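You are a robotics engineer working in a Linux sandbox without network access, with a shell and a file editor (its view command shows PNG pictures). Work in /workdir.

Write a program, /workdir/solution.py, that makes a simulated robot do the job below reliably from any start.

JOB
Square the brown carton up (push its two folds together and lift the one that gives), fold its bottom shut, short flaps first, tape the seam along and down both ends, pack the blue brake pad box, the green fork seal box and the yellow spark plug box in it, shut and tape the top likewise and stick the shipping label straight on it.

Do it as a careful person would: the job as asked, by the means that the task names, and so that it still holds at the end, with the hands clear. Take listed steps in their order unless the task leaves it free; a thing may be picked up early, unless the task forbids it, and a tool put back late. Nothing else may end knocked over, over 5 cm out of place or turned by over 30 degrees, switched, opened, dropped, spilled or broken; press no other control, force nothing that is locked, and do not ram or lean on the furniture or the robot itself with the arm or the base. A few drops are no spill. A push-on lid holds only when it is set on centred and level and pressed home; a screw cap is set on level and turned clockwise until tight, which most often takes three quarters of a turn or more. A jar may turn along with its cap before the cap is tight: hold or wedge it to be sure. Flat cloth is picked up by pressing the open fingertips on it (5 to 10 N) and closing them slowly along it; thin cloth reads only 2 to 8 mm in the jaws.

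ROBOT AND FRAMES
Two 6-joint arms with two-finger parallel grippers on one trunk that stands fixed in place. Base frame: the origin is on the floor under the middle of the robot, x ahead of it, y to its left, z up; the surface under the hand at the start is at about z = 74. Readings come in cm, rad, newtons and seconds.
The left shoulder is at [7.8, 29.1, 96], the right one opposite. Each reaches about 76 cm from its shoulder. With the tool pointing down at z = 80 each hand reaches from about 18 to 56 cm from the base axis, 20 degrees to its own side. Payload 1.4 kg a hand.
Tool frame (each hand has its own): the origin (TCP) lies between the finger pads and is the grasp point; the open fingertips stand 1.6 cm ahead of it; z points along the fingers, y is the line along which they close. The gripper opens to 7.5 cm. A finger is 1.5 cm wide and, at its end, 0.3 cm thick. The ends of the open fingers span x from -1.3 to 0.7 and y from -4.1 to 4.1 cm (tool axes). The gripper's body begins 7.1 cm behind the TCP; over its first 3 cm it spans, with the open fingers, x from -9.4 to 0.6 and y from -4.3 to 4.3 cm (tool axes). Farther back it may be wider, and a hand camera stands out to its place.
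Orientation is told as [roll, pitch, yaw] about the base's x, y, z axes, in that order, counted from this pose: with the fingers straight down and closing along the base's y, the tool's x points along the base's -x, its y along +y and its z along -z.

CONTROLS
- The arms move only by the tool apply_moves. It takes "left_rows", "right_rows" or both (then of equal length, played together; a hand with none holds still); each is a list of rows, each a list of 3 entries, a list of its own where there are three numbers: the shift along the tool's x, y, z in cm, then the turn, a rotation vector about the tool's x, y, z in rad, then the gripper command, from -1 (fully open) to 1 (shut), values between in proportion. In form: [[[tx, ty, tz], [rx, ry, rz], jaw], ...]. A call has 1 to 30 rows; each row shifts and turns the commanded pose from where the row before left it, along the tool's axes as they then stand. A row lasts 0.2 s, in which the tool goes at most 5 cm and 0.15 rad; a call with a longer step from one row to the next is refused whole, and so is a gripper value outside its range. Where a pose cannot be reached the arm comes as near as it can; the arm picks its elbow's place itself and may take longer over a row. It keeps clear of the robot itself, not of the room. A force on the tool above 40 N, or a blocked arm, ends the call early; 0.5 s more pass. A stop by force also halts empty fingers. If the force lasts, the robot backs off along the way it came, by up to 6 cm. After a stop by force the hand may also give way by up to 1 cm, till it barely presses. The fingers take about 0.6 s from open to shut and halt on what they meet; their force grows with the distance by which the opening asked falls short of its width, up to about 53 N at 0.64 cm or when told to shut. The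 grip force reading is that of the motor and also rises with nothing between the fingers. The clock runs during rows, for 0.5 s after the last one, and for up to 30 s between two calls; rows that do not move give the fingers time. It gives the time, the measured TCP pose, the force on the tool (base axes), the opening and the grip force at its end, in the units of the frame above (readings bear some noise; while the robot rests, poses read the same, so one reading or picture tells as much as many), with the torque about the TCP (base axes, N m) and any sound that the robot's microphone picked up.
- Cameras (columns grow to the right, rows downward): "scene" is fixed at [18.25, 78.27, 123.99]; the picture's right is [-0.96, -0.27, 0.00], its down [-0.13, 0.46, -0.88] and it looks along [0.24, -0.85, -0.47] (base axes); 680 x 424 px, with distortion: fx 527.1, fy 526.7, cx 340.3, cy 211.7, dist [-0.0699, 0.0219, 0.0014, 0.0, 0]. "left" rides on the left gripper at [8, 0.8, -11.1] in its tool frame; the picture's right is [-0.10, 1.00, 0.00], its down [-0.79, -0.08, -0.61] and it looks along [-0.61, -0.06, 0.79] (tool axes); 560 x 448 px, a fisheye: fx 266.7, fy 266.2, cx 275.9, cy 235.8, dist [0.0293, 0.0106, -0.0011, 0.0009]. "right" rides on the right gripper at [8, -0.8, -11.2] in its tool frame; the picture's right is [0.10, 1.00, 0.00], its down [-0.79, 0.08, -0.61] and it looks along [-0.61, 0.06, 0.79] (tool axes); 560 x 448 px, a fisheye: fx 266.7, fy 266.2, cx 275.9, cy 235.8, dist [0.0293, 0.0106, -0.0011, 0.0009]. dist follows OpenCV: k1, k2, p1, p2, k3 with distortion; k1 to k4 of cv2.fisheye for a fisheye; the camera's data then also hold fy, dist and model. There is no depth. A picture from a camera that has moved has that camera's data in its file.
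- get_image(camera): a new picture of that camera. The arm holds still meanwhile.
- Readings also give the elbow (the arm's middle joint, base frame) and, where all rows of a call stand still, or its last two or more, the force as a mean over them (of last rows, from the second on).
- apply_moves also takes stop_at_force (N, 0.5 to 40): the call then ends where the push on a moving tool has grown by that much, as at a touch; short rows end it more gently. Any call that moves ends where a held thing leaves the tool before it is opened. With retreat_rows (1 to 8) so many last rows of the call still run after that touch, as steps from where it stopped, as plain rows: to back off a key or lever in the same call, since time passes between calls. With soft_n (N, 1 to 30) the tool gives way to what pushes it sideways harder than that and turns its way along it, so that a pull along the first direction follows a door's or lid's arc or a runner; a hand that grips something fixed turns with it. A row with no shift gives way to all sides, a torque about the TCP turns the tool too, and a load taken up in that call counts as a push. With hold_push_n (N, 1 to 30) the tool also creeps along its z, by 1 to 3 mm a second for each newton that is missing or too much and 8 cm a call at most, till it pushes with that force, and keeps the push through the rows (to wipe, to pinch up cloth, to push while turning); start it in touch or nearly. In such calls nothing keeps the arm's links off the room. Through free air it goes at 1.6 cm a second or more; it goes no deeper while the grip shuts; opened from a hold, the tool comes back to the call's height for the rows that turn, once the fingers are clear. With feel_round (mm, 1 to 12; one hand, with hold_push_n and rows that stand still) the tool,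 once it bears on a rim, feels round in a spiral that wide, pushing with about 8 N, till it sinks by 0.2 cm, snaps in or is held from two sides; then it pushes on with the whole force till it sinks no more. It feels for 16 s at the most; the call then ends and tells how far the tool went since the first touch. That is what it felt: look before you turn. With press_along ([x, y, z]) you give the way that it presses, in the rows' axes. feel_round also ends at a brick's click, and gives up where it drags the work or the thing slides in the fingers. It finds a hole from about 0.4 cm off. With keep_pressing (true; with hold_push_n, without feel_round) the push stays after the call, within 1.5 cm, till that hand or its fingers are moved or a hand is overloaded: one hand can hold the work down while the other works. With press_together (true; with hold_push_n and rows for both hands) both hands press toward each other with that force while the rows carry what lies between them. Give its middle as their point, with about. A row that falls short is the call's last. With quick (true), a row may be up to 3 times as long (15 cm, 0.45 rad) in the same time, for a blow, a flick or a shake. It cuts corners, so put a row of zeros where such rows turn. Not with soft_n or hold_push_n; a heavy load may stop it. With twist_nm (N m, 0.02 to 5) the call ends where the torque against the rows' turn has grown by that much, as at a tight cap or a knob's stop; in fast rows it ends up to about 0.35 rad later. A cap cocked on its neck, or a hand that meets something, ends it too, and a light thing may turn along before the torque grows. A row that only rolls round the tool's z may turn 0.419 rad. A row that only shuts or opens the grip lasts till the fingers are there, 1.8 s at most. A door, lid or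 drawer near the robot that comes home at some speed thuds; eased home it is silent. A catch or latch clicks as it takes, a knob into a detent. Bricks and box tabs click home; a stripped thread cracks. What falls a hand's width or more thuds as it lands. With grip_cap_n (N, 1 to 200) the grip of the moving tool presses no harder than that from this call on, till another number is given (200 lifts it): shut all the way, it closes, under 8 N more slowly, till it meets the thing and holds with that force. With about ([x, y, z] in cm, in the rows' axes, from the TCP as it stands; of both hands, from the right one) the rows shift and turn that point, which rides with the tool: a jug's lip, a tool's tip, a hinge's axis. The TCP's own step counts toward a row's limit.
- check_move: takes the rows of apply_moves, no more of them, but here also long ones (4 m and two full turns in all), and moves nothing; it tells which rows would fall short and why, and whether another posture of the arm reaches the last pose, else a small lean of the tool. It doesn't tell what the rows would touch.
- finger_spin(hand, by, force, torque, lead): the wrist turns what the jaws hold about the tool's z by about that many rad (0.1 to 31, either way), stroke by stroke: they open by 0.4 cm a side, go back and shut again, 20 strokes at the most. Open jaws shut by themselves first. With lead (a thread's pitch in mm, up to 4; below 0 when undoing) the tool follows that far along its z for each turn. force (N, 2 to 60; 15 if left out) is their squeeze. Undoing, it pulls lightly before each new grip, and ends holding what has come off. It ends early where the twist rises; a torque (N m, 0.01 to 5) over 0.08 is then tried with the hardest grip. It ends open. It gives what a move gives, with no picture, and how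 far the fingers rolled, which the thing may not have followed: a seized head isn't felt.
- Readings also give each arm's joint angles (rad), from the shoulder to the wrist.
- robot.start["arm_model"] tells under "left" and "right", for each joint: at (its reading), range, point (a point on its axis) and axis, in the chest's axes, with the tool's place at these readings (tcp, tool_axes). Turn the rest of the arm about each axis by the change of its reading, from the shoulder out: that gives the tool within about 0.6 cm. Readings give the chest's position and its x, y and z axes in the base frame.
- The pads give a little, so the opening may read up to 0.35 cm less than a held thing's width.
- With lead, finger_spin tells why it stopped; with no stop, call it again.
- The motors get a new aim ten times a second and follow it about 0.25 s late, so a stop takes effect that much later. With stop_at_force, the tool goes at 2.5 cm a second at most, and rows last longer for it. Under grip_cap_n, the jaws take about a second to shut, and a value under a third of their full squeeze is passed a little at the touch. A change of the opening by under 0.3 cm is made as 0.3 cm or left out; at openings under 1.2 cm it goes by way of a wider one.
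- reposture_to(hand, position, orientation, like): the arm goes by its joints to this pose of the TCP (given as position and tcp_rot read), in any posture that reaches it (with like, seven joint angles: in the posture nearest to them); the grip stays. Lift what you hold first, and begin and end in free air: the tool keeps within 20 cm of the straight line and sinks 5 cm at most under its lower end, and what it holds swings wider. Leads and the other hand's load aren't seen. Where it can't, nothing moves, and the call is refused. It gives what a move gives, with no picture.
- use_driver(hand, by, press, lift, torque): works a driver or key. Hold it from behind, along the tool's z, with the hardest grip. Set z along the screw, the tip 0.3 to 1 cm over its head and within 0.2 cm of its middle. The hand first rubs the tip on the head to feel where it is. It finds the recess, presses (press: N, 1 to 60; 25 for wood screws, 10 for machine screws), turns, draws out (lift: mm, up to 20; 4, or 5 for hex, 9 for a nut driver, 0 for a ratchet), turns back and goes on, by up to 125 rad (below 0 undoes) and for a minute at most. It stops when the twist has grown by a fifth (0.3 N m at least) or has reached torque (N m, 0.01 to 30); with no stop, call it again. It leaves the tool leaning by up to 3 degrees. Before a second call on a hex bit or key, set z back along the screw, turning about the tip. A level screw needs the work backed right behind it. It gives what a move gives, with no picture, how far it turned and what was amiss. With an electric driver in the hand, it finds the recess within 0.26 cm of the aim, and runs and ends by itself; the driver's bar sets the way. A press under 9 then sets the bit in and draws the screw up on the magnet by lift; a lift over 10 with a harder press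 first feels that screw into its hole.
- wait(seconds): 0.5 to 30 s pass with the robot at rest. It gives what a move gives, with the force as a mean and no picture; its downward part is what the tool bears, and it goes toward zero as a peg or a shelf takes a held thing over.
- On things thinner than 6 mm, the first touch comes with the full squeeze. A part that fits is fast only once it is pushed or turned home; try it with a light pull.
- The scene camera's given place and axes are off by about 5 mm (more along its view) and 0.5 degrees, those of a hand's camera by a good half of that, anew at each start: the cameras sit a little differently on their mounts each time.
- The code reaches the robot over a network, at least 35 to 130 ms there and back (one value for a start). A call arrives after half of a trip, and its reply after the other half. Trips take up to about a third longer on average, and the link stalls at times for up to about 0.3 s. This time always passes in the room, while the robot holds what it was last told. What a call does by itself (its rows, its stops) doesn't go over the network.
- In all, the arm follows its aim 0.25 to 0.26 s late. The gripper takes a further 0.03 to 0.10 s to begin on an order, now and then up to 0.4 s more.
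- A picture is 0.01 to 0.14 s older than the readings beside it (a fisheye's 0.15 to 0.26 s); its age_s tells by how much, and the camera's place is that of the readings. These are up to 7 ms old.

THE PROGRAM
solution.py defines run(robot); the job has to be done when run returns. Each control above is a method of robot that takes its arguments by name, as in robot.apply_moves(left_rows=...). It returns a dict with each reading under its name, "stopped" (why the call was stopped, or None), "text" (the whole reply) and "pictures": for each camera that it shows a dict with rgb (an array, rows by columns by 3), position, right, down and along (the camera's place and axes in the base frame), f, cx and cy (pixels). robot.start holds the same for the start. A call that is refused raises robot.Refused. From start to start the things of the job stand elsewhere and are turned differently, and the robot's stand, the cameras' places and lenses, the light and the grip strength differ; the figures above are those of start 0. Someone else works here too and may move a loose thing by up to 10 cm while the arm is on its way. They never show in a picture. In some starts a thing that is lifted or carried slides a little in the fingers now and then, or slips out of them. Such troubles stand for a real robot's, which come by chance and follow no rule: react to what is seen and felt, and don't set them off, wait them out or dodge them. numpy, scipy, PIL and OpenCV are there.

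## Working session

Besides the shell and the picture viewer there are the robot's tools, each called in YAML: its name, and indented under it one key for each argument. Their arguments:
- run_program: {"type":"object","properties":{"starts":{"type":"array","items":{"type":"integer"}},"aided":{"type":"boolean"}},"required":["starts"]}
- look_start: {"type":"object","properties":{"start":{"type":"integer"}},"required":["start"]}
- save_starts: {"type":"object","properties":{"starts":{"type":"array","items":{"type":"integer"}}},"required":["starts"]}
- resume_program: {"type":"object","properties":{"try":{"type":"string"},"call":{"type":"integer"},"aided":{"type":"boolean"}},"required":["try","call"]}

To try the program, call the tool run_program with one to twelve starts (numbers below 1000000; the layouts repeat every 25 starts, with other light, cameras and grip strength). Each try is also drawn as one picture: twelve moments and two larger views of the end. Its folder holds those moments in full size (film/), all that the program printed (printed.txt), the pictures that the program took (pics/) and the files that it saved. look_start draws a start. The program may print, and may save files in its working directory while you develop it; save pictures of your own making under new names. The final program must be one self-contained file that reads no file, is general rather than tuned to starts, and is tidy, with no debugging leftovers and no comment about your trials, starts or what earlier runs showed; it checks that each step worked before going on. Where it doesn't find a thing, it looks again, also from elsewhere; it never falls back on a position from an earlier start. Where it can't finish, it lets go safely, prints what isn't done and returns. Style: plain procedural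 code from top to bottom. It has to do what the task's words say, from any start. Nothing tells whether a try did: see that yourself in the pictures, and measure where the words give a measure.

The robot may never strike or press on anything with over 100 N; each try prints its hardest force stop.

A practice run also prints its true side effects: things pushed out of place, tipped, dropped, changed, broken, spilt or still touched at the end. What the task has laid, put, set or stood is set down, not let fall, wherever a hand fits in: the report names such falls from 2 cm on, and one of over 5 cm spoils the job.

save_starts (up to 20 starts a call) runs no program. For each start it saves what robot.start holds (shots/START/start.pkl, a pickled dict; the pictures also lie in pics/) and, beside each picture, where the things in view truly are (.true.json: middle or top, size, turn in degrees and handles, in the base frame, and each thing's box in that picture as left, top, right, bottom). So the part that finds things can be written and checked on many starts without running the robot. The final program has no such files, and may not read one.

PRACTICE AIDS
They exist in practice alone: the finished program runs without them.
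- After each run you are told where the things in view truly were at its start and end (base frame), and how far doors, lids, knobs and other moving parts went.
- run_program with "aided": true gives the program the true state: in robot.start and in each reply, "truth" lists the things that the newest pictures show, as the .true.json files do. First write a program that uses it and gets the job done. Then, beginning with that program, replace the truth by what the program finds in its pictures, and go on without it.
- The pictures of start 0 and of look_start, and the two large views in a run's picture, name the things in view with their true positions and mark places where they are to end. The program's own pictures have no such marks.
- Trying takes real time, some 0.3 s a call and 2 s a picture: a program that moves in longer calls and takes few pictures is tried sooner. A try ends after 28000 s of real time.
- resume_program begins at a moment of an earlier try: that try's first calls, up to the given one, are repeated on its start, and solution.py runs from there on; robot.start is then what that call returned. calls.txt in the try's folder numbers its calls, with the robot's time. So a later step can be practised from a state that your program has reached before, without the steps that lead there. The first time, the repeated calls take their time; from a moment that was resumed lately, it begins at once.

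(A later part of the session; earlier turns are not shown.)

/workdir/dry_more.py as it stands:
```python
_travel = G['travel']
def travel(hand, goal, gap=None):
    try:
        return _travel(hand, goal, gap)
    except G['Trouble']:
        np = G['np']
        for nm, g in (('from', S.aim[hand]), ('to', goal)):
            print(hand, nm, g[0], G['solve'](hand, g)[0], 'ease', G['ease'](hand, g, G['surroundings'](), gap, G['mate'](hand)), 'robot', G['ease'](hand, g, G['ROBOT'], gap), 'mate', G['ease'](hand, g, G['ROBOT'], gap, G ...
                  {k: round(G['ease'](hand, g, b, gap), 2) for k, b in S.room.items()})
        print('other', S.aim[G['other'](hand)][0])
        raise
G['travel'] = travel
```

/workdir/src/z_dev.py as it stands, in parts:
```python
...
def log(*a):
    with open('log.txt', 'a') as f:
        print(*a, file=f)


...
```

```bash
cd /workdir; cat > dryall.sh <<'EOF'
#!/bin/bash
# dry-run all layouts on two cores
(for k in $(seq 0 2 24); do DRY=/tmp/dryA OMP_NUM_THREADS=1 python3 dry.py $k; cp /tmp/dryA/log.txt /tmp/dry_$k.txt; done > /tmp/dA.txt 2>&1) &
(for k in $(seq 1 2 23); do DRY=/tmp/dryB OMP_NUM_THREADS=1 python3 dry.py $k; cp /tmp/dryB/log.txt /tmp/dry_$k.txt; done > /tmp/dB.txt 2>&1) &
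wait; cat /tmp/dA.txt /tmp/dB.txt | cut -c1-${W:-330}
EOF
chmod +x dryall.sh; ./dryall.sh; grep -h spots /tmp/dry_?.txt /tmp/dry_??.txt | cut -c1-60
```

```text
0 dry ok 198 calls 431 s cpu 13 LOW: []
REACH left ((array([0.73, 1.53, 0.24, 0.9 , 1.28, 0.76]), -0.48721249890894286), (array([ 50.28, -19.44,  77.42]), array([[-0.99,  0.08,  0.15],
       [ 0.  ,  0.87, -0.5 ],
       [-0.17, -0.49, -0.85]])))
TROUBLE a place is out of the left hand's reach
--
REACH left ((array([0.73, 1.53, 0.24, 0.9 , 1.28, 0.76]), -0.48721249890894286), (array([ 50.28, -19.44,  77.42]), array([[-0.99,  0.08,  0.15],
       [ 0.  ,  0.87, -0.5 ],
       [-0.17, -0.49, -0.85]])))
TROUBLE a place is out of the left hand's reach
2 FAIL Trouble("a place is out of the left hand's reach") [(1843, 'attempt(square_up, tries=2)'), (631, 'return step(*args)'), (332, 'raise Trouble(f"a place is out of the {hand} hand\'s reach")')]
REACH left ((array([0.75, 1.53, 0.24, 0.83, 1.35, 0.74]), -0.38532383428463746), (array([ 50.74, -19.94,  77.44]), array([[-0.96,  0.14,  0.24],
       [ 0.  ,  0.87, -0.5 ],
       [-0.27, -0.48, -0.83]])))
TROUBLE a place is out of the left hand's reach
--
REACH left ((array([0.75, 1.53, 0.24, 0.83, 1.35, 0.74]), -0.38532383428463746), (array([ 50.74, -19.94,  77.44]), array([[-0.96,  0.14,  0.24],
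       [ 0.  ,  0.87, -0.5 ],
       [-0.27, -0.48, -0.83]])))
TROUBLE a place is out of the left hand's reach
4 FAIL Trouble("a place is out of the left hand's reach") [(1843, 'attempt(square_up, tries=2)'), (631, 'return step(*args)'), (332, 'raise Trouble(f"a place is out of the {hand} hand\'s reach")')]
REACH right ((array([-0.67,  1.37,  0.24,  1.24,  1.41, -0.51]), -0.11846332753921374), (array([ 51.14, -65.11,  82.9 ]), array([[-0.93,  0.14,  0.34],
       [ 0.13,  0.99, -0.05],
       [-0.34,  0.  , -0.94]])))
TROUBLE a place is out of the right hand's reach
--
REACH right ((array([-0.67,  1.37,  0.24,  1.24,  1.41, -0.51]), -0.11846332753921374), (array([ 51.14, -65.11,  82.9 ]), array([[-0.93,  0.14,  0.34],
       [ 0.13,  0.99, -0.05],
       [-0.34,  0.  , -0.94]])))
TROUBLE a place is out of the right hand's reach
--
REACH right ((array([-0.67,  1.37,  0.24,  1.24,  1.41, -0.51]), -0.11846332753921374), (array([ 51.14, -65.11,  82.9 ]), array([[-0.93,  0.14,  0.34],
       [ 0.13,  0.99, -0.05],
       [-0.34,  0.  , -0.94]])))
TROUBLE a place is out of the right hand's reach
--
REACH right ((array([-0.67,  1.37,  0.24,  1.24,  1.41, -0.51]), -0.11846332753921374), (array([ 51.14, -65.11,  82.9 ]), array([[-0.93,  0.14,  0.34],
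       [ 0.13,  0.99, -0.05],
       [-0.34,  0.  , -0.94]])))
TROUBLE a place is out of the right hand's reach
REACH left ((array([0.76, 0.41, 0.79, 1.54, 1.64, 0.06]), np.float64(-9.967598119020593e-05)), (array([ 34.44,   4.21, 111.5 ]), array([[-0.7 ,  0.62,  0.35],
       [ 0.59,  0.78, -0.22],
       [-0.41,  0.05, -0.91]])))
right from [ 46.09 -59.1   90.72] [-0.63  0.44  1.74  0.25  1.45 -0.44] ease 1.5 robot 1.5 mate 1.5 {'carton': np.float64(5.7), 'table': np.float64(5.7), 'leaflet': np.float64(5.7), 'tray': np.float64(1.5), 'blue': np.float64(1.5), 'green': np.float64(1.5), 'yellow': np.float64(1.5), 'feeder': np.float64(1.5), 'gun': np.float64(
right to [ 51.14 -65.11  82.9 ] [-0.67  1.37  0.24  1.24  1.41 -0.51] ease -2.484633275392137 robot -2.484633275392137 mate -2.484633275392137 {'carton': -2.48, 'table': -2.48, 'leaflet': -2.48, 'tray': -2.48, 'blue': -2.48, 'green': -2.48, 'yellow': -2.48, 'feeder': -2.48, 'gun': -2.48}
other [48.58  4.21 97.35]
right from [ 46.09 -59.1   90.72] [-0.63  0.44  1.74  0.25  1.45 -0.44] ease 1.5 robot 1.5 mate 1.5 {'carton': np.float64(5.7), 'table': np.float64(5.7), 'leaflet': np.float64(5.7), 'tray': np.float64(1.5), 'blue': np.float64(1.5), 'green': np.float64(1.5), 'yellow': np.float64(1.5), 'feeder': np.float64(1.5), 'gun': np.float64(
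right to [ 51.14 -65.11  82.9 ] [-0.67  1.37  0.24  1.24  1.41 -0.51] ease -2.484633275392137 robot -2.484633275392137 mate -2.484633275392137 {'carton': -2.48, 'table': -2.48, 'leaflet': -2.48, 'tray': -2.48, 'blue': -2.48, 'green': -2.48, 'yellow': -2.48, 'feeder': -2.48, 'gun': -2.48}
other [ 45.04   4.21 100.89]
right from [ 46.09 -59.1   90.72] [-0.63  0.44  1.74  0.25  1.45 -0.44] ease 1.5 robot 1.5 mate 1.5 {'carton': np.float64(5.7), 'table': np.float64(5.7), 'leaflet': np.float64(5.7), 'tray': np.float64(1.5), 'blue': np.float64(1.5), 'green': np.float64(1.5), 'yellow': np.float64(1.5), 'feeder': np.float64(1.5), 'gun': np.float64(
right to [ 51.14 -65.11  82.9 ] [-0.67  1.37  0.24  1.24  1.41 -0.51] ease -2.484633275392137 robot -2.484633275392137 mate -2.484633275392137 {'carton': -2.48, 'table': -2.48, 'leaflet': -2.48, 'tray': -2.48, 'blue': -2.48, 'green': -2.48, 'yellow': -2.48, 'feeder': -2.48, 'gun': -2.48}
other [ 41.51   4.21 104.42]
right from [ 46.09 -59.1   90.72] [-0.63  0.44  1.74  0.25  1.45 -0.44] ease 1.5 robot 1.5 mate 1.5 {'carton': np.float64(5.7), 'table': np.float64(5.7), 'leaflet': np.float64(5.7), 'tray': np.float64(1.5), 'blue': np.float64(1.5), 'green': np.float64(1.5), 'yellow': np.float64(1.5), 'feeder': np.float64(1.5), 'gun': np.float64(
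right to [ 51.14 -65.11  82.9 ] [-0.67  1.37  0.24  1.24  1.41 -0.51] ease -2.484633275392137 robot -2.484633275392137 mate -2.484633275392137 {'carton': -2.48, 'table': -2.48, 'leaflet': -2.48, 'tray': -2.48, 'blue': -2.48, 'green': -2.48, 'yellow': -2.48, 'feeder': -2.48, 'gun': -2.48}
other [ 37.97   4.21 107.96]
6 FAIL Trouble("a place is out of the right hand's reach") [(1841, 'attempt(move_gun, S.spot["rest"])'), (631, 'return step(*args)'), (332, 'raise Trouble(f"a place is out of the {hand} hand\'s reach")')]
8 dry ok 195 calls 435 s cpu 13 LOW: []
REACH right ((array([-2.52, -0.42,  1.4 ,  3.51,  0.99, -2.14]), np.float64(-1.9733137777505623)), (array([ 20.4 , -26.68, 131.43]), array([[-0.13,  0.11,  0.98],
       [ 0.76,  0.65,  0.03],
       [-0.63,  0.75, -0.17]])))
TROUBLE a place is out of the right hand's reach
--
REACH right ((array([-2.52, -0.42,  1.4 ,  3.51,  0.99, -2.14]), np.float64(-1.9733137777505623)), (array([ 20.4 , -26.68, 131.43]), array([[-0.13,  0.11,  0.98],
       [ 0.76,  0.65,  0.03],
       [-0.63,  0.75, -0.17]])))
TROUBLE a place is out of the right hand's reach
--
REACH right ((array([-2.52, -0.42,  1.4 ,  3.51,  0.99, -2.14]), np.float64(-1.9733137777505623)), (array([ 20.4 , -26.68, 131.43]), array([[-0.13,  0.11,  0.98],
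       [ 0.76,  0.65,  0.03],
       [-0.63,  0.75, -0.17]])))
TROUBLE a place is out of the right hand's reach
--
REACH right ((array([-2.52, -0.42,  1.4 ,  3.51,  0.99, -2.14]), np.float64(-1.9733137777505623)), (array([ 20.4 , -26.68, 131.43]), array([[-0.13,  0.11,  0.98],
       [ 0.76,  0.65,  0.03],
       [-0.63,  0.75, -0.17]])))
TROUBLE a place is out of the right hand's reach
right from [ 44.47 -39.69  89.89] [-0.39  0.76  1.17  1.3   1.12 -0.4 ] ease 0.9589669975611655 robot 0.9589669975611655 mate 0.9589669975611655 {'carton': np.float64(0.96), 'table': np.float64(0.96), 'leaflet': np.float64(0.96), 'tray': np.float64(0.96), 'blue': np.float64(0.96), 'green': np.float64(0.96), 'yellow': np.float64(
right to [ 28.   -14.66 103.92] [ 0.77 -0.34  1.96  1.    1.98  0.56] ease 1.5 robot 1.5 mate 1.5 {'carton': np.float64(2.32), 'table': np.float64(2.32), 'leaflet': np.float64(2.32), 'tray': np.float64(2.32), 'blue': np.float64(2.32), 'green': np.float64(2.32), 'yellow': np.float64(2.32), 'feeder': np.float64(2.32), 'gun': np.fl
other [ 45.58   1.68 102.97]
right from [ 44.47 -39.69  89.89] [-0.39  0.76  1.17  1.3   1.12 -0.4 ] ease 0.9589669975611655 robot 0.9589669975611655 mate 0.9589669975611655 {'carton': np.float64(0.96), 'table': np.float64(0.96), 'leaflet': np.float64(0.96), 'tray': np.float64(0.96), 'blue': np.float64(0.96), 'green': np.float64(0.96), 'yellow': np.float64(
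right to [ 28.   -14.66 103.92] [ 0.77 -0.34  1.96  1.    1.98  0.56] ease 1.5 robot 1.5 mate 1.5 {'carton': np.float64(2.32), 'table': np.float64(2.32), 'leaflet': np.float64(2.32), 'tray': np.float64(2.32), 'blue': np.float64(2.32), 'green': np.float64(2.32), 'yellow': np.float64(2.32), 'feeder': np.float64(2.32), 'gun': np.fl
other [ 45.58   1.68 102.97]
right from [ 44.47 -39.69  89.89] [-0.39  0.76  1.17  1.3   1.12 -0.4 ] ease 0.9589669975611655 robot 0.9589669975611655 mate 0.9589669975611655 {'carton': np.float64(0.96), 'table': np.float64(0.96), 'leaflet': np.float64(0.96), 'tray': np.float64(0.96), 'blue': np.float64(0.96), 'green': np.float64(0.96), 'yellow': np.float64(
right to [ 28.   -14.66 103.92] [ 0.77 -0.34  1.96  1.    1.98  0.56] ease 1.5 robot 1.5 mate 1.5 {'carton': np.float64(2.32), 'table': np.float64(2.32), 'leaflet': np.float64(2.32), 'tray': np.float64(2.32), 'blue': np.float64(2.32), 'green': np.float64(2.32), 'yellow': np.float64(2.32), 'feeder': np.float64(2.32), 'gun': np.fl
other [ 45.58   1.68 102.97]
right from [ 44.47 -39.69  89.89] [-0.39  0.76  1.17  1.3   1.12 -0.4 ] ease 0.9589669975611655 robot 0.9589669975611655 mate 0.9589669975611655 {'carton': np.float64(0.96), 'table': np.float64(0.96), 'leaflet': np.float64(0.96), 'tray': np.float64(0.96), 'blue': np.float64(0.96), 'green': np.float64(0.96), 'yellow': np.float64(
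right to [ 28.   -14.66 103.92] [ 0.77 -0.34  1.96  1.    1.98  0.56] ease 1.5 robot 1.5 mate 1.5 {'carton': np.float64(2.32), 'table': np.float64(2.32), 'leaflet': np.float64(2.32), 'tray': np.float64(2.32), 'blue': np.float64(2.32), 'green': np.float64(2.32), 'yellow': np.float64(2.32), 'feeder': np.float64(2.32), 'gun': np.fl
other [ 45.58   1.68 102.97]
10 FAIL Trouble("a place is out of the right hand's reach") [(1845, 'stand_up()'), (1352, 'attempt(tip_over, -1)'), (332, 'raise Trouble(f"a place is out of the {hand} hand\'s reach")')]
12 dry ok 199 calls 442 s cpu 14 LOW: []
14 dry ok 195 calls 434 s cpu 14 LOW: []
REACH right ((array([-2.38, -0.43,  1.48,  3.48,  0.92, -2.13]), np.float64(-1.945619376600702)), (array([ 19.56, -26.16, 131.22]), array([[-0.16,  0.03,  0.99],
       [ 0.77,  0.62,  0.11],
       [-0.61,  0.78, -0.12]])))
TROUBLE a place is out of the right hand's reach
--
REACH right ((array([-2.38, -0.43,  1.48,  3.48,  0.92, -2.13]), np.float64(-1.945619376600702)), (array([ 19.56, -26.16, 131.22]), array([[-0.16,  0.03,  0.99],
       [ 0.77,  0.62,  0.11],
       [-0.61,  0.78, -0.12]])))
TROUBLE a place is out of the right hand's reach
--
REACH right ((array([-2.38, -0.43,  1.48,  3.48,  0.92, -2.13]), np.float64(-1.945619376600702)), (array([ 19.56, -26.16, 131.22]), array([[-0.16,  0.03,  0.99],
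       [ 0.77,  0.62,  0.11],
       [-0.61,  0.78, -0.12]])))
TROUBLE a place is out of the right hand's reach
--
REACH right ((array([-2.38, -0.43,  1.48,  3.48,  0.92, -2.13]), np.float64(-1.945619376600702)), (array([ 19.56, -26.16, 131.22]), array([[-0.16,  0.03,  0.99],
       [ 0.77,  0.62,  0.11],
       [-0.61,  0.78, -0.12]])))
TROUBLE a place is out of the right hand's reach
right from [ 44.28 -36.69  89.86] [-0.33  0.76  1.21  1.29  1.13 -0.22] ease 0.9799559460170396 robot 0.9799559460170396 mate 0.9799559460170396 {'carton': np.float64(0.98), 'table': np.float64(0.98), 'leaflet': np.float64(0.98), 'tray': np.float64(0.98), 'blue': np.float64(0.98), 'green': np.float64(0.98), 'yellow': np.float64(
right to [ 26.71 -13.2  102.24] [ 0.87 -0.35  2.03  0.94  2.    0.5 ] ease 1.5 robot 1.5 mate 1.5 {'carton': np.float64(2.56), 'table': np.float64(2.56), 'leaflet': np.float64(2.56), 'tray': np.float64(2.56), 'blue': np.float64(2.56), 'green': np.float64(2.56), 'yellow': np.float64(2.56), 'feeder': np.float64(2.56), 'gun': np.fl
other [ 42.37   2.23 102.1 ]
right from [ 44.28 -36.69  89.86] [-0.33  0.76  1.21  1.29  1.13 -0.22] ease 0.9799559460170396 robot 0.9799559460170396 mate 0.9799559460170396 {'carton': np.float64(0.98), 'table': np.float64(0.98), 'leaflet': np.float64(0.98), 'tray': np.float64(0.98), 'blue': np.float64(0.98), 'green': np.float64(0.98), 'yellow': np.float64(
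right to [ 26.71 -13.2  102.24] [ 0.87 -0.35  2.03  0.94  2.    0.5 ] ease 1.5 robot 1.5 mate 1.5 {'carton': np.float64(2.56), 'table': np.float64(2.56), 'leaflet': np.float64(2.56), 'tray': np.float64(2.56), 'blue': np.float64(2.56), 'green': np.float64(2.56), 'yellow': np.float64(2.56), 'feeder': np.float64(2.56), 'gun': np.fl
other [ 42.37   2.23 102.1 ]
right from [ 44.28 -36.69  89.86] [-0.33  0.76  1.21  1.29  1.13 -0.22] ease 0.9799559460170396 robot 0.9799559460170396 mate 0.9799559460170396 {'carton': np.float64(0.98), 'table': np.float64(0.98), 'leaflet': np.float64(0.98), 'tray': np.float64(0.98), 'blue': np.float64(0.98), 'green': np.float64(0.98), 'yellow': np.float64(
right to [ 26.71 -13.2  102.24] [ 0.87 -0.35  2.03  0.94  2.    0.5 ] ease 1.5 robot 1.5 mate 1.5 {'carton': np.float64(2.56), 'table': np.float64(2.56), 'leaflet': np.float64(2.56), 'tray': np.float64(2.56), 'blue': np.float64(2.56), 'green': np.float64(2.56), 'yellow': np.float64(2.56), 'feeder': np.float64(2.56), 'gun': np.fl
other [ 42.37   2.23 102.1 ]
right from [ 44.28 -36.69  89.86] [-0.33  0.76  1.21  1.29  1.13 -0.22] ease 0.9799559460170396 robot 0.9799559460170396 mate 0.9799559460170396 {'carton': np.float64(0.98), 'table': np.float64(0.98), 'leaflet': np.float64(0.98), 'tray': np.float64(0.98), 'blue': np.float64(0.98), 'green': np.float64(0.98), 'yellow': np.float64(
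right to [ 26.71 -13.2  102.24] [ 0.87 -0.35  2.03  0.94  2.    0.5 ] ease 1.5 robot 1.5 mate 1.5 {'carton': np.float64(2.56), 'table': np.float64(2.56), 'leaflet': np.float64(2.56), 'tray': np.float64(2.56), 'blue': np.float64(2.56), 'green': np.float64(2.56), 'yellow': np.float64(2.56), 'feeder': np.float64(2.56), 'gun': np.fl
other [ 42.37   2.23 102.1 ]
16 FAIL Trouble("a place is out of the right hand's reach") [(1845, 'stand_up()'), (1352, 'attempt(tip_over, -1)'), (332, 'raise Trouble(f"a place is out of the {hand} hand\'s reach")')]
REACH right ((array([-2.43, -0.5 ,  1.59,  3.42,  0.98, -2.29]), np.float64(-1.8833399540992413)), (array([ 20.1 , -25.96, 128.56]), array([[-0.19,  0.02,  0.98],
       [ 0.65,  0.75,  0.11],
       [-0.74,  0.66, -0.15]])))
TROUBLE a place is out of the right hand's reach
--
REACH right ((array([-2.43, -0.5 ,  1.59,  3.42,  0.98, -2.29]), np.float64(-1.8833399540992413)), (array([ 20.1 , -25.96, 128.56]), array([[-0.19,  0.02,  0.98],
       [ 0.65,  0.75,  0.11],
       [-0.74,  0.66, -0.15]])))
TROUBLE a place is out of the right hand's reach
--
REACH right ((array([-2.43, -0.5 ,  1.59,  3.42,  0.98, -2.29]), np.float64(-1.8833399540992413)), (array([ 20.1 , -25.96, 128.56]), array([[-0.19,  0.02,  0.98],
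       [ 0.65,  0.75,  0.11],
       [-0.74,  0.66, -0.15]])))
TROUBLE a place is out of the right hand's reach
--
REACH right ((array([-2.43, -0.5 ,  1.59,  3.42,  0.98, -2.29]), np.float64(-1.8833399540992413)), (array([ 20.1 , -25.96, 128.56]), array([[-0.19,  0.02,  0.98],
       [ 0.65,  0.75,  0.11],
       [-0.74,  0.66, -0.15]])))
TROUBLE a place is out of the right hand's reach
right from [ 44.28 -36.69  89.86] [-0.33  0.76  1.21  1.29  1.13 -0.22] ease 0.9799559460170396 robot 0.9799559460170396 mate 0.9799559460170396 {'carton': np.float64(0.98), 'table': np.float64(0.98), 'leaflet': np.float64(0.98), 'tray': np.float64(0.98), 'blue': np.float64(0.98), 'green': np.float64(0.98), 'yellow': np.float64(
< truncated lines 144-201 >
...'), (631, 'return step(*args)'), (332, 'raise Trouble(f"a place is out of the {hand} hand\'s reach")')]
7 dry ok 199 calls 451 s cpu 15 LOW: []
REACH right ((array([-2.67, -0.7 ,  2.03,  3.12,  1.42, -2.51]), np.float64(-1.5857450253428569)), (array([ 19.1 , -23.06, 118.4 ]), array([[-0.36, -0.13,  0.92],
       [ 0.46,  0.83,  0.3 ],
       [-0.81,  0.54, -0.24]])))
TROUBLE a place is out of the right hand's reach
--
REACH right ((array([-2.67, -0.7 ,  2.03,  3.12,  1.42, -2.51]), np.float64(-1.5857450253428569)), (array([ 19.1 , -23.06, 118.4 ]), array([[-0.36, -0.13,  0.92],
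       [ 0.46,  0.83,  0.3 ],
       [-0.81,  0.54, -0.24]])))
TROUBLE a place is out of the right hand's reach
--
REACH right ((array([-2.67, -0.7 ,  2.03,  3.12,  1.42, -2.51]), np.float64(-1.5857450253428569)), (array([ 19.1 , -23.06, 118.4 ]), array([[-0.36, -0.13,  0.92],
       [ 0.46,  0.83,  0.3 ],
       [-0.81,  0.54, -0.24]])))
TROUBLE a place is out of the right hand's reach
--
REACH right ((array([-2.67, -0.7 ,  2.03,  3.12,  1.42, -2.51]), np.float64(-1.5857450253428569)), (array([ 19.1 , -23.06, 118.4 ]), array([[-0.36, -0.13,  0.92],
       [ 0.46,  0.83,  0.3 ],
       [-0.81,  0.54, -0.24]])))
TROUBLE a place is out of the right hand's reach
right from [ 28.99 -12.77 104.8 ] [ 0.77 -0.27  1.87  1.01  1.93  0.57] ease 1.5 robot 1.5 mate 1.5 {'carton': np.float64(2.27), 'table': np.float64(2.27), 'leaflet': np.float64(2.27), 'tray': np.float64(2.27), 'blue': np.float64(2.27), 'green': np.float64(2.27), 'yellow': np.float64(2.27), 'feeder': np.float64(2.27), 'gun': np.
right to [ 44.49 -36.69  90.07] [-0.41  0.2   2.12  0.22  0.91 -0.33] ease 1.5 robot 1.5 mate 1.5 {'carton': np.float64(3.61), 'table': np.float64(3.86), 'leaflet': np.float64(3.86), 'tray': np.float64(3.86), 'blue': np.float64(1.5), 'green': np.float64(3.86), 'yellow': np.float64(1.5), 'feeder': np.float64(1.5), 'gun': np.float
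other [43.4   0.68 89.78]
right from [ 28.99 -12.77 104.8 ] [ 0.77 -0.27  1.87  1.01  1.93  0.57] ease 1.5 robot 1.5 mate 1.5 {'carton': np.float64(2.27), 'table': np.float64(2.27), 'leaflet': np.float64(2.27), 'tray': np.float64(2.27), 'blue': np.float64(2.27), 'green': np.float64(2.27), 'yellow': np.float64(2.27), 'feeder': np.float64(2.27), 'gun': np.
right to [ 44.49 -36.69  90.07] [-0.41  0.2   2.12  0.22  0.91 -0.33] ease 1.5 robot 1.5 mate 1.5 {'carton': np.float64(3.61), 'table': np.float64(3.86), 'leaflet': np.float64(3.86), 'tray': np.float64(3.86), 'blue': np.float64(1.5), 'green': np.float64(3.86), 'yellow': np.float64(1.5), 'feeder': np.float64(1.5), 'gun': np.float
other [43.4   0.68 89.78]
right from [ 28.99 -12.77 104.8 ] [ 0.77 -0.27  1.87  1.01  1.93  0.57] ease 1.5 robot 1.5 mate 1.5 {'carton': np.float64(2.27), 'table': np.float64(2.27), 'leaflet': np.float64(2.27), 'tray': np.float64(2.27), 'blue': np.float64(2.27), 'green': np.float64(2.27), 'yellow': np.float64(2.27), 'feeder': np.float64(2.27), 'gun': np.
right to [ 44.49 -36.69  90.07] [-0.41  0.2   2.12  0.22  0.91 -0.33] ease 1.5 robot 1.5 mate 1.5 {'carton': np.float64(3.61), 'table': np.float64(3.86), 'leaflet': np.float64(3.86), 'tray': np.float64(3.86), 'blue': np.float64(1.5), 'green': np.float64(3.86), 'yellow': np.float64(1.5), 'feeder': np.float64(1.5), 'gun': np.float
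other [43.4   0.68 89.78]
right from [ 28.99 -12.77 104.8 ] [ 0.77 -0.27  1.87  1.01  1.93  0.57] ease 1.5 robot 1.5 mate 1.5 {'carton': np.float64(2.27), 'table': np.float64(2.27), 'leaflet': np.float64(2.27), 'tray': np.float64(2.27), 'blue': np.float64(2.27), 'green': np.float64(2.27), 'yellow': np.float64(2.27), 'feeder': np.float64(2.27), 'gun': np.
right to [ 44.49 -36.69  90.07] [-0.41  0.2   2.12  0.22  0.91 -0.33] ease 1.5 robot 1.5 mate 1.5 {'carton': np.float64(3.61), 'table': np.float64(3.86), 'leaflet': np.float64(3.86), 'tray': np.float64(3.86), 'blue': np.float64(1.5), 'green': np.float64(3.86), 'yellow': np.float64(1.5), 'feeder': np.float64(1.5), 'gun': np.float
other [43.4   0.68 89.78]
9 FAIL Trouble("a place is out of the right hand's reach") [(1847, 'fold_flaps(152)'), (1535, 'attempt(fold_right_flap, limit)'), (332, 'raise Trouble(f"a place is out of the {hand} hand\'s reach")')]
11 dry ok 197 calls 432 s cpu 14 LOW: []
REACH right ((array([-2.43, -0.5 ,  1.59,  3.42,  0.98, -2.29]), np.float64(-1.885027031603654)), (array([ 20.11, -25.97, 128.59]), array([[-0.18,  0.02,  0.98],
       [ 0.65,  0.75,  0.11],
       [-0.74,  0.66, -0.15]])))
TROUBLE a place is out of the right hand's reach
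--
REACH right ((array([-2.43, -0.5 ,  1.59,  3.42,  0.98, -2.29]), np.float64(-1.885027031603654)), (array([ 20.11, -25.97, 128.59]), array([[-0.18,  0.02,  0.98],
       [ 0.65,  0.75,  0.11],
       [-0.74,  0.66, -0.15]])))
TROUBLE a place is out of the right hand's reach
--
REACH right ((array([-2.43, -0.5 ,  1.59,  3.42,  0.98, -2.29]), np.float64(-1.885027031603654)), (array([ 20.11, -25.97, 128.59]), array([[-0.18,  0.02,  0.98],
       [ 0.65,  0.75,  0.11],
       [-0.74,  0.66, -0.15]])))
TROUBLE a place is out of the right hand's reach
--
REACH right ((array([-2.43, -0.5 ,  1.59,  3.42,  0.98, -2.29]), np.float64(-1.885027031603654)), (array([ 20.11, -25.97, 128.59]), array([[-0.18,  0.02,  0.98],
       [ 0.65,  0.75,  0.11],
       [-0.74,  0.66, -0.15]])))
TROUBLE a place is out of the right hand's reach
right from [ 44.28 -36.69  89.86] [-0.33  0.76  1.21  1.29  1.13 -0.22] ease 0.9799559460170396 robot 0.9799559460170396 mate 0.9799559460170396 {'carton': np.float64(0.98), 'table': np.float64(0.98), 'leaflet': np.float64(0.98), 'tray': np.float64(0.98), 'blue': np.float64(0.98), 'green': np.float64(0.98), 'yellow': np.float64(
right to [ 25.58 -15.15 100.74] [ 0.86 -0.46  2.17  0.88  1.99  0.37] ease 1.5 robot 1.5 mate 1.5 {'carton': np.float64(1.62), 'table': np.float64(1.62), 'leaflet': np.float64(1.62), 'tray': np.float64(1.62), 'blue': np.float64(1.62), 'green': np.float64(1.62), 'yellow': np.float64(1.62), 'feeder': np.float64(1.62), 'gun': np.fl
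other [ 42.89   2.37 101.23]
right from [ 44.28 -36.69  89.86] [-0.33  0.76  1.21  1.29  1.13 -0.22] ease 0.9799559460170396 robot 0.9799559460170396 mate 0.9799559460170396 {'carton': np.float64(0.98), 'table': np.float64(0.98), 'leaflet': np.float64(0.98), 'tray': np.float64(0.98), 'blue': np.float64(0.98), 'green': np.float64(0.98), 'yellow': np.float64(
right to [ 25.58 -15.15 100.74] [ 0.86 -0.46  2.17  0.88  1.99  0.37] ease 1.5 robot 1.5 mate 1.5 {'carton': np.float64(1.62), 'table': np.float64(1.62), 'leaflet': np.float64(1.62), 'tray': np.float64(1.62), 'blue': np.float64(1.62), 'green': np.float64(1.62), 'yellow': np.float64(1.62), 'feeder': np.float64(1.62), 'gun': np.fl
other [ 42.89   2.37 101.23]
right from [ 44.28 -36.69  89.86] [-0.33  0.76  1.21  1.29  1.13 -0.22] ease 0.9799559460170396 robot 0.9799559460170396 mate 0.9799559460170396 {'carton': np.float64(0.98), 'table': np.float64(0.98), 'leaflet': np.float64(0.98), 'tray': np.float64(0.98), 'blue': np.float64(0.98), 'green': np.float64(0.98), 'yellow': np.float64(
right to [ 25.58 -15.15 100.74] [ 0.86 -0.46  2.17  0.88  1.99  0.37] ease 1.5 robot 1.5 mate 1.5 {'carton': np.float64(1.62), 'table': np.float64(1.62), 'leaflet': np.float64(1.62), 'tray': np.float64(1.62), 'blue': np.float64(1.62), 'green': np.float64(1.62), 'yellow': np.float64(1.62), 'feeder': np.float64(1.62), 'gun': np.fl
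other [ 42.89   2.37 101.23]
right from [ 44.28 -36.69  89.86] [-0.33  0.76  1.21  1.29  1.13 -0.22] ease 0.9799559460170396 robot 0.9799559460170396 mate 0.9799559460170396 {'carton': np.float64(0.98), 'table': np.float64(0.98), 'leaflet': np.float64(0.98), 'tray': np.float64(0.98), 'blue': np.float64(0.98), 'green': np.float64(0.98), 'yellow': np.float64(
right to [ 25.58 -15.15 100.74] [ 0.86 -0.46  2.17  0.88  1.99  0.37] ease 1.5 robot 1.5 mate 1.5 {'carton': np.float64(1.62), 'table': np.float64(1.62), 'leaflet': np.float64(1.62), 'tray': np.float64(1.62), 'blue': np.float64(1.62), 'green': np.float64(1.62), 'yellow': np.float64(1.62), 'feeder': np.float64(1.62), 'gun': np.fl
other [ 42.89   2.37 101.23]
13 FAIL Trouble("a place is out of the right hand's reach") [(1845, 'stand_up()'), (1352, 'attempt(tip_over, -1)'), (332, 'raise Trouble(f"a place is out of the {hand} hand\'s reach")')]
15 dry ok 199 calls 451 s cpu 15 LOW: []
REACH left ((array([0.88, 1.54, 0.24, 0.75, 1.48, 0.81]), -0.25835712602360844), (array([ 45.62, -24.94,  77.45]), array([[-0.93,  0.18,  0.31],
       [ 0.  ,  0.87, -0.5 ],
       [-0.36, -0.47, -0.81]])))
TROUBLE a place is out of the left hand's reach
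--
REACH left ((array([0.88, 1.54, 0.24, 0.75, 1.48, 0.81]), -0.25835712602360844), (array([ 45.62, -24.94,  77.45]), array([[-0.93,  0.18,  0.31],
       [ 0.  ,  0.87, -0.5 ],
       [-0.36, -0.47, -0.81]])))
TROUBLE a place is out of the left hand's reach
17 FAIL Trouble("a place is out of the left hand's reach") [(1843, 'attempt(square_up, tries=2)'), (631, 'return step(*args)'), (332, 'raise Trouble(f"a place is out of the {hand} hand\'s reach")')]
19 dry ok 198 calls 440 s cpu 13 LOW: []
21 dry ok 196 calls 440 s cpu 14 LOW: ['decide fold a short flap [20.74  2.03  3.61] 0.1']
REACH right ((array([-2.43, -0.48,  1.54,  3.43,  0.98, -2.28]), np.float64(-1.898266007583254)), (array([ 20.07, -25.86, 129.04]), array([[-0.2 ,  0.03,  0.98],
       [ 0.65,  0.75,  0.11],
       [-0.73,  0.66, -0.17]])))
TROUBLE a place is out of the right hand's reach
--
REACH right ((array([-2.43, -0.48,  1.54,  3.43,  0.98, -2.28]), np.float64(-1.898266007583254)), (array([ 20.07, -25.86, 129.04]), array([[-0.2 ,  0.03,  0.98],
       [ 0.65,  0.75,  0.11],
       [-0.73,  0.66, -0.17]])))
TROUBLE a place is out of the right hand's reach
--
REACH right ((array([-2.43, -0.48,  1.54,  3.43,  0.98, -2.28]), np.float64(-1.898266007583254)), (array([ 20.07, -25.86, 129.04]), array([[-0.2 ,  0.03,  0.98],
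       [ 0.65,  0.75,  0.11],
       [-0.73,  0.66, -0.17]])))
TROUBLE a place is out of the right hand's reach
--
REACH right ((array([-2.43, -0.48,  1.54,  3.43,  0.98, -2.28]), np.float64(-1.898266007583254)), (array([ 20.07, -25.86, 129.04]), array([[-0.2 ,  0.03,  0.98],
       [ 0.65,  0.75,  0.11],
       [-0.73,  0.66, -0.17]])))
TROUBLE a place is out of the right hand's reach
right from [ 44.28 -36.69  89.86] [-0.33  0.76  1.21  1.29  1.13 -0.22] ease 0.9799559460170396 robot 0.9799559460170396 mate 0.9799559460170396 {'carton': np.float64(0.98), 'table': np.float64(0.98), 'leaflet': np.float64(0.98), 'tray': np.float64(0.98), 'blue': np.float64(0.98), 'green': np.float64(0.98), 'yellow': np.float64(
right to [ 25.71 -14.78 101.45] [ 0.86 -0.42  2.11  0.93  1.98  0.39] ease 1.5 robot 1.5 mate 1.5 {'carton': np.float64(2.0), 'table': np.float64(2.0), 'leaflet': np.float64(2.0), 'tray': np.float64(2.0), 'blue': np.float64(2.0), 'green': np.float64(1.5), 'yellow': np.float64(2.0), 'feeder': np.float64(2.0), 'gun': np.float64(2.
other [ 42.21   1.23 102.39]
right from [ 44.28 -36.69  89.86] [-0.33  0.76  1.21  1.29  1.13 -0.22] ease 0.9799559460170396 robot 0.9799559460170396 mate 0.9799559460170396 {'carton': np.float64(0.98), 'table': np.float64(0.98), 'leaflet': np.float64(0.98), 'tray': np.float64(0.98), 'blue': np.float64(0.98), 'green': np.float64(0.98), 'yellow': np.float64(
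right to [ 25.71 -14.78 101.45] [ 0.86 -0.42  2.11  0.93  1.98  0.39] ease 1.5 robot 1.5 mate 1.5 {'carton': np.float64(2.0), 'table': np.float64(2.0), 'leaflet': np.float64(2.0), 'tray': np.float64(2.0), 'blue': np.float64(2.0), 'green': np.float64(1.5), 'yellow': np.float64(2.0), 'feeder': np.float64(2.0), 'gun': np.float64(2.
other [ 42.21   1.23 102.39]
right from [ 44.28 -36.69  89.86] [-0.33  0.76  1.21  1.29  1.13 -0.22] ease 0.9799559460170396 robot 0.9799559460170396 mate 0.9799559460170396 {'carton': np.float64(0.98), 'table': np.float64(0.98), 'leaflet': np.float64(0.98), 'tray': np.float64(0.98), 'blue': np.float64(0.98), 'green': np.float64(0.98), 'yellow': np.float64(
right to [ 25.71 -14.78 101.45] [ 0.86 -0.42  2.11  0.93  1.98  0.39] ease 1.5 robot 1.5 mate 1.5 {'carton': np.float64(2.0), 'table': np.float64(2.0), 'leaflet': np.float64(2.0), 'tray': np.float64(2.0), 'blue': np.float64(2.0), 'green': np.float64(1.5), 'yellow': np.float64(2.0), 'feeder': np.float64(2.0), 'gun': np.float64(2.
other [ 42.21   1.23 102.39]
right from [ 44.28 -36.69  89.86] [-0.33  0.76  1.21  1.29  1.13 -0.22] ease 0.9799559460170396 robot 0.9799559460170396 mate 0.9799559460170396 {'carton': np.float64(0.98), 'table': np.float64(0.98), 'leaflet': np.float64(0.98), 'tray': np.float64(0.98), 'blue': np.float64(0.98), 'green': np.float64(0.98), 'yellow': np.float64(
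right to [ 25.71 -14.78 101.45] [ 0.86 -0.42  2.11  0.93  1.98  0.39] ease 1.5 robot 1.5 mate 1.5 {'carton': np.float64(2.0), 'table': np.float64(2.0), 'leaflet': np.float64(2.0), 'tray': np.float64(2.0), 'blue': np.float64(2.0), 'green': np.float64(1.5), 'yellow': np.float64(2.0), 'feeder': np.float64(2.0), 'gun': np.float64(2.
other [ 42.21   1.23 102.39]
23 FAIL Trouble("a place is out of the right hand's reach") [(1845, 'stand_up()'), (1352, 'attempt(tip_over, -1)'), (332, 'raise Trouble(f"a place is out of the {hand} hand\'s reach")')]
spots work [ 46. -23. 125.] turning [ 44. -18.  92.] home [ 
spots work [ 46. -23. 125.] turning [ 44. -18.  92.] home [ 
spots work [ 47. -25. 125.] turning [ 45. -23.  92.] home [ 
spots work [ 48. -23. 125.] turning [ 46. -18.  92.] home [ 
spots work [ 48. -23. 125.] turning [ 46. -18.  92.] home [ 
spots work [ 46. -26. 125.] turning [ 44. -24.  92.] home [ 
spots work [ 48. -29. 125.] turning [ 46. -27.  92.] home [ 
spots work [ 48. -23. 125.] turning [ 46. -18.  92.] home [ 
spots work [ 46. -23. 125.] turning [ 44. -19.  92.] home [ 
spots work [ 46. -23. 125.] turning [ 44. -18.  92.] home [ 
spots work [ 46. -24. 125.] turning [ 44. -21.  92.] home [ 
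spots work [ 46. -23. 125.] turning [ 44. -21.  92.] home [ 
spots work [ 46. -23. 125.] turning [ 44. -18.  92.] home [ 
spots work [ 46. -23. 125.] turning [ 44. -18.  92.] home [ 
spots work [ 47. -23. 125.] turning [ 45. -18.  92.] home [ 
spots work [ 48. -23. 125.] turning [ 46. -18.  92.] home [ 
spots work [ 46. -23. 125.] turning [ 44. -18.  92.] home [ 
spots work [ 46. -23. 125.] turning [ 44. -28.  92.] home [ 
spots work [ 46. -23. 125.] turning [ 44. -18.  92.] home [ 
spots work [ 46. -23. 125.] turning [ 44. -20.  92.] home [ 
spots work [ 46. -23. 125.] turning [ 44. -18.  92.] home [ 
spots work [ 48. -23. 125.] turning [ 46. -18.  92.] home [ 
spots work [ 46. -23. 125.] turning [ 44. -18.  92.] home [ 
spots work [ 46. -23. 125.] turning [ 44. -18.  92.] home [ 
spots work [ 46. -23. 125.] turning [ 44. -18.  92.] home [ 
```

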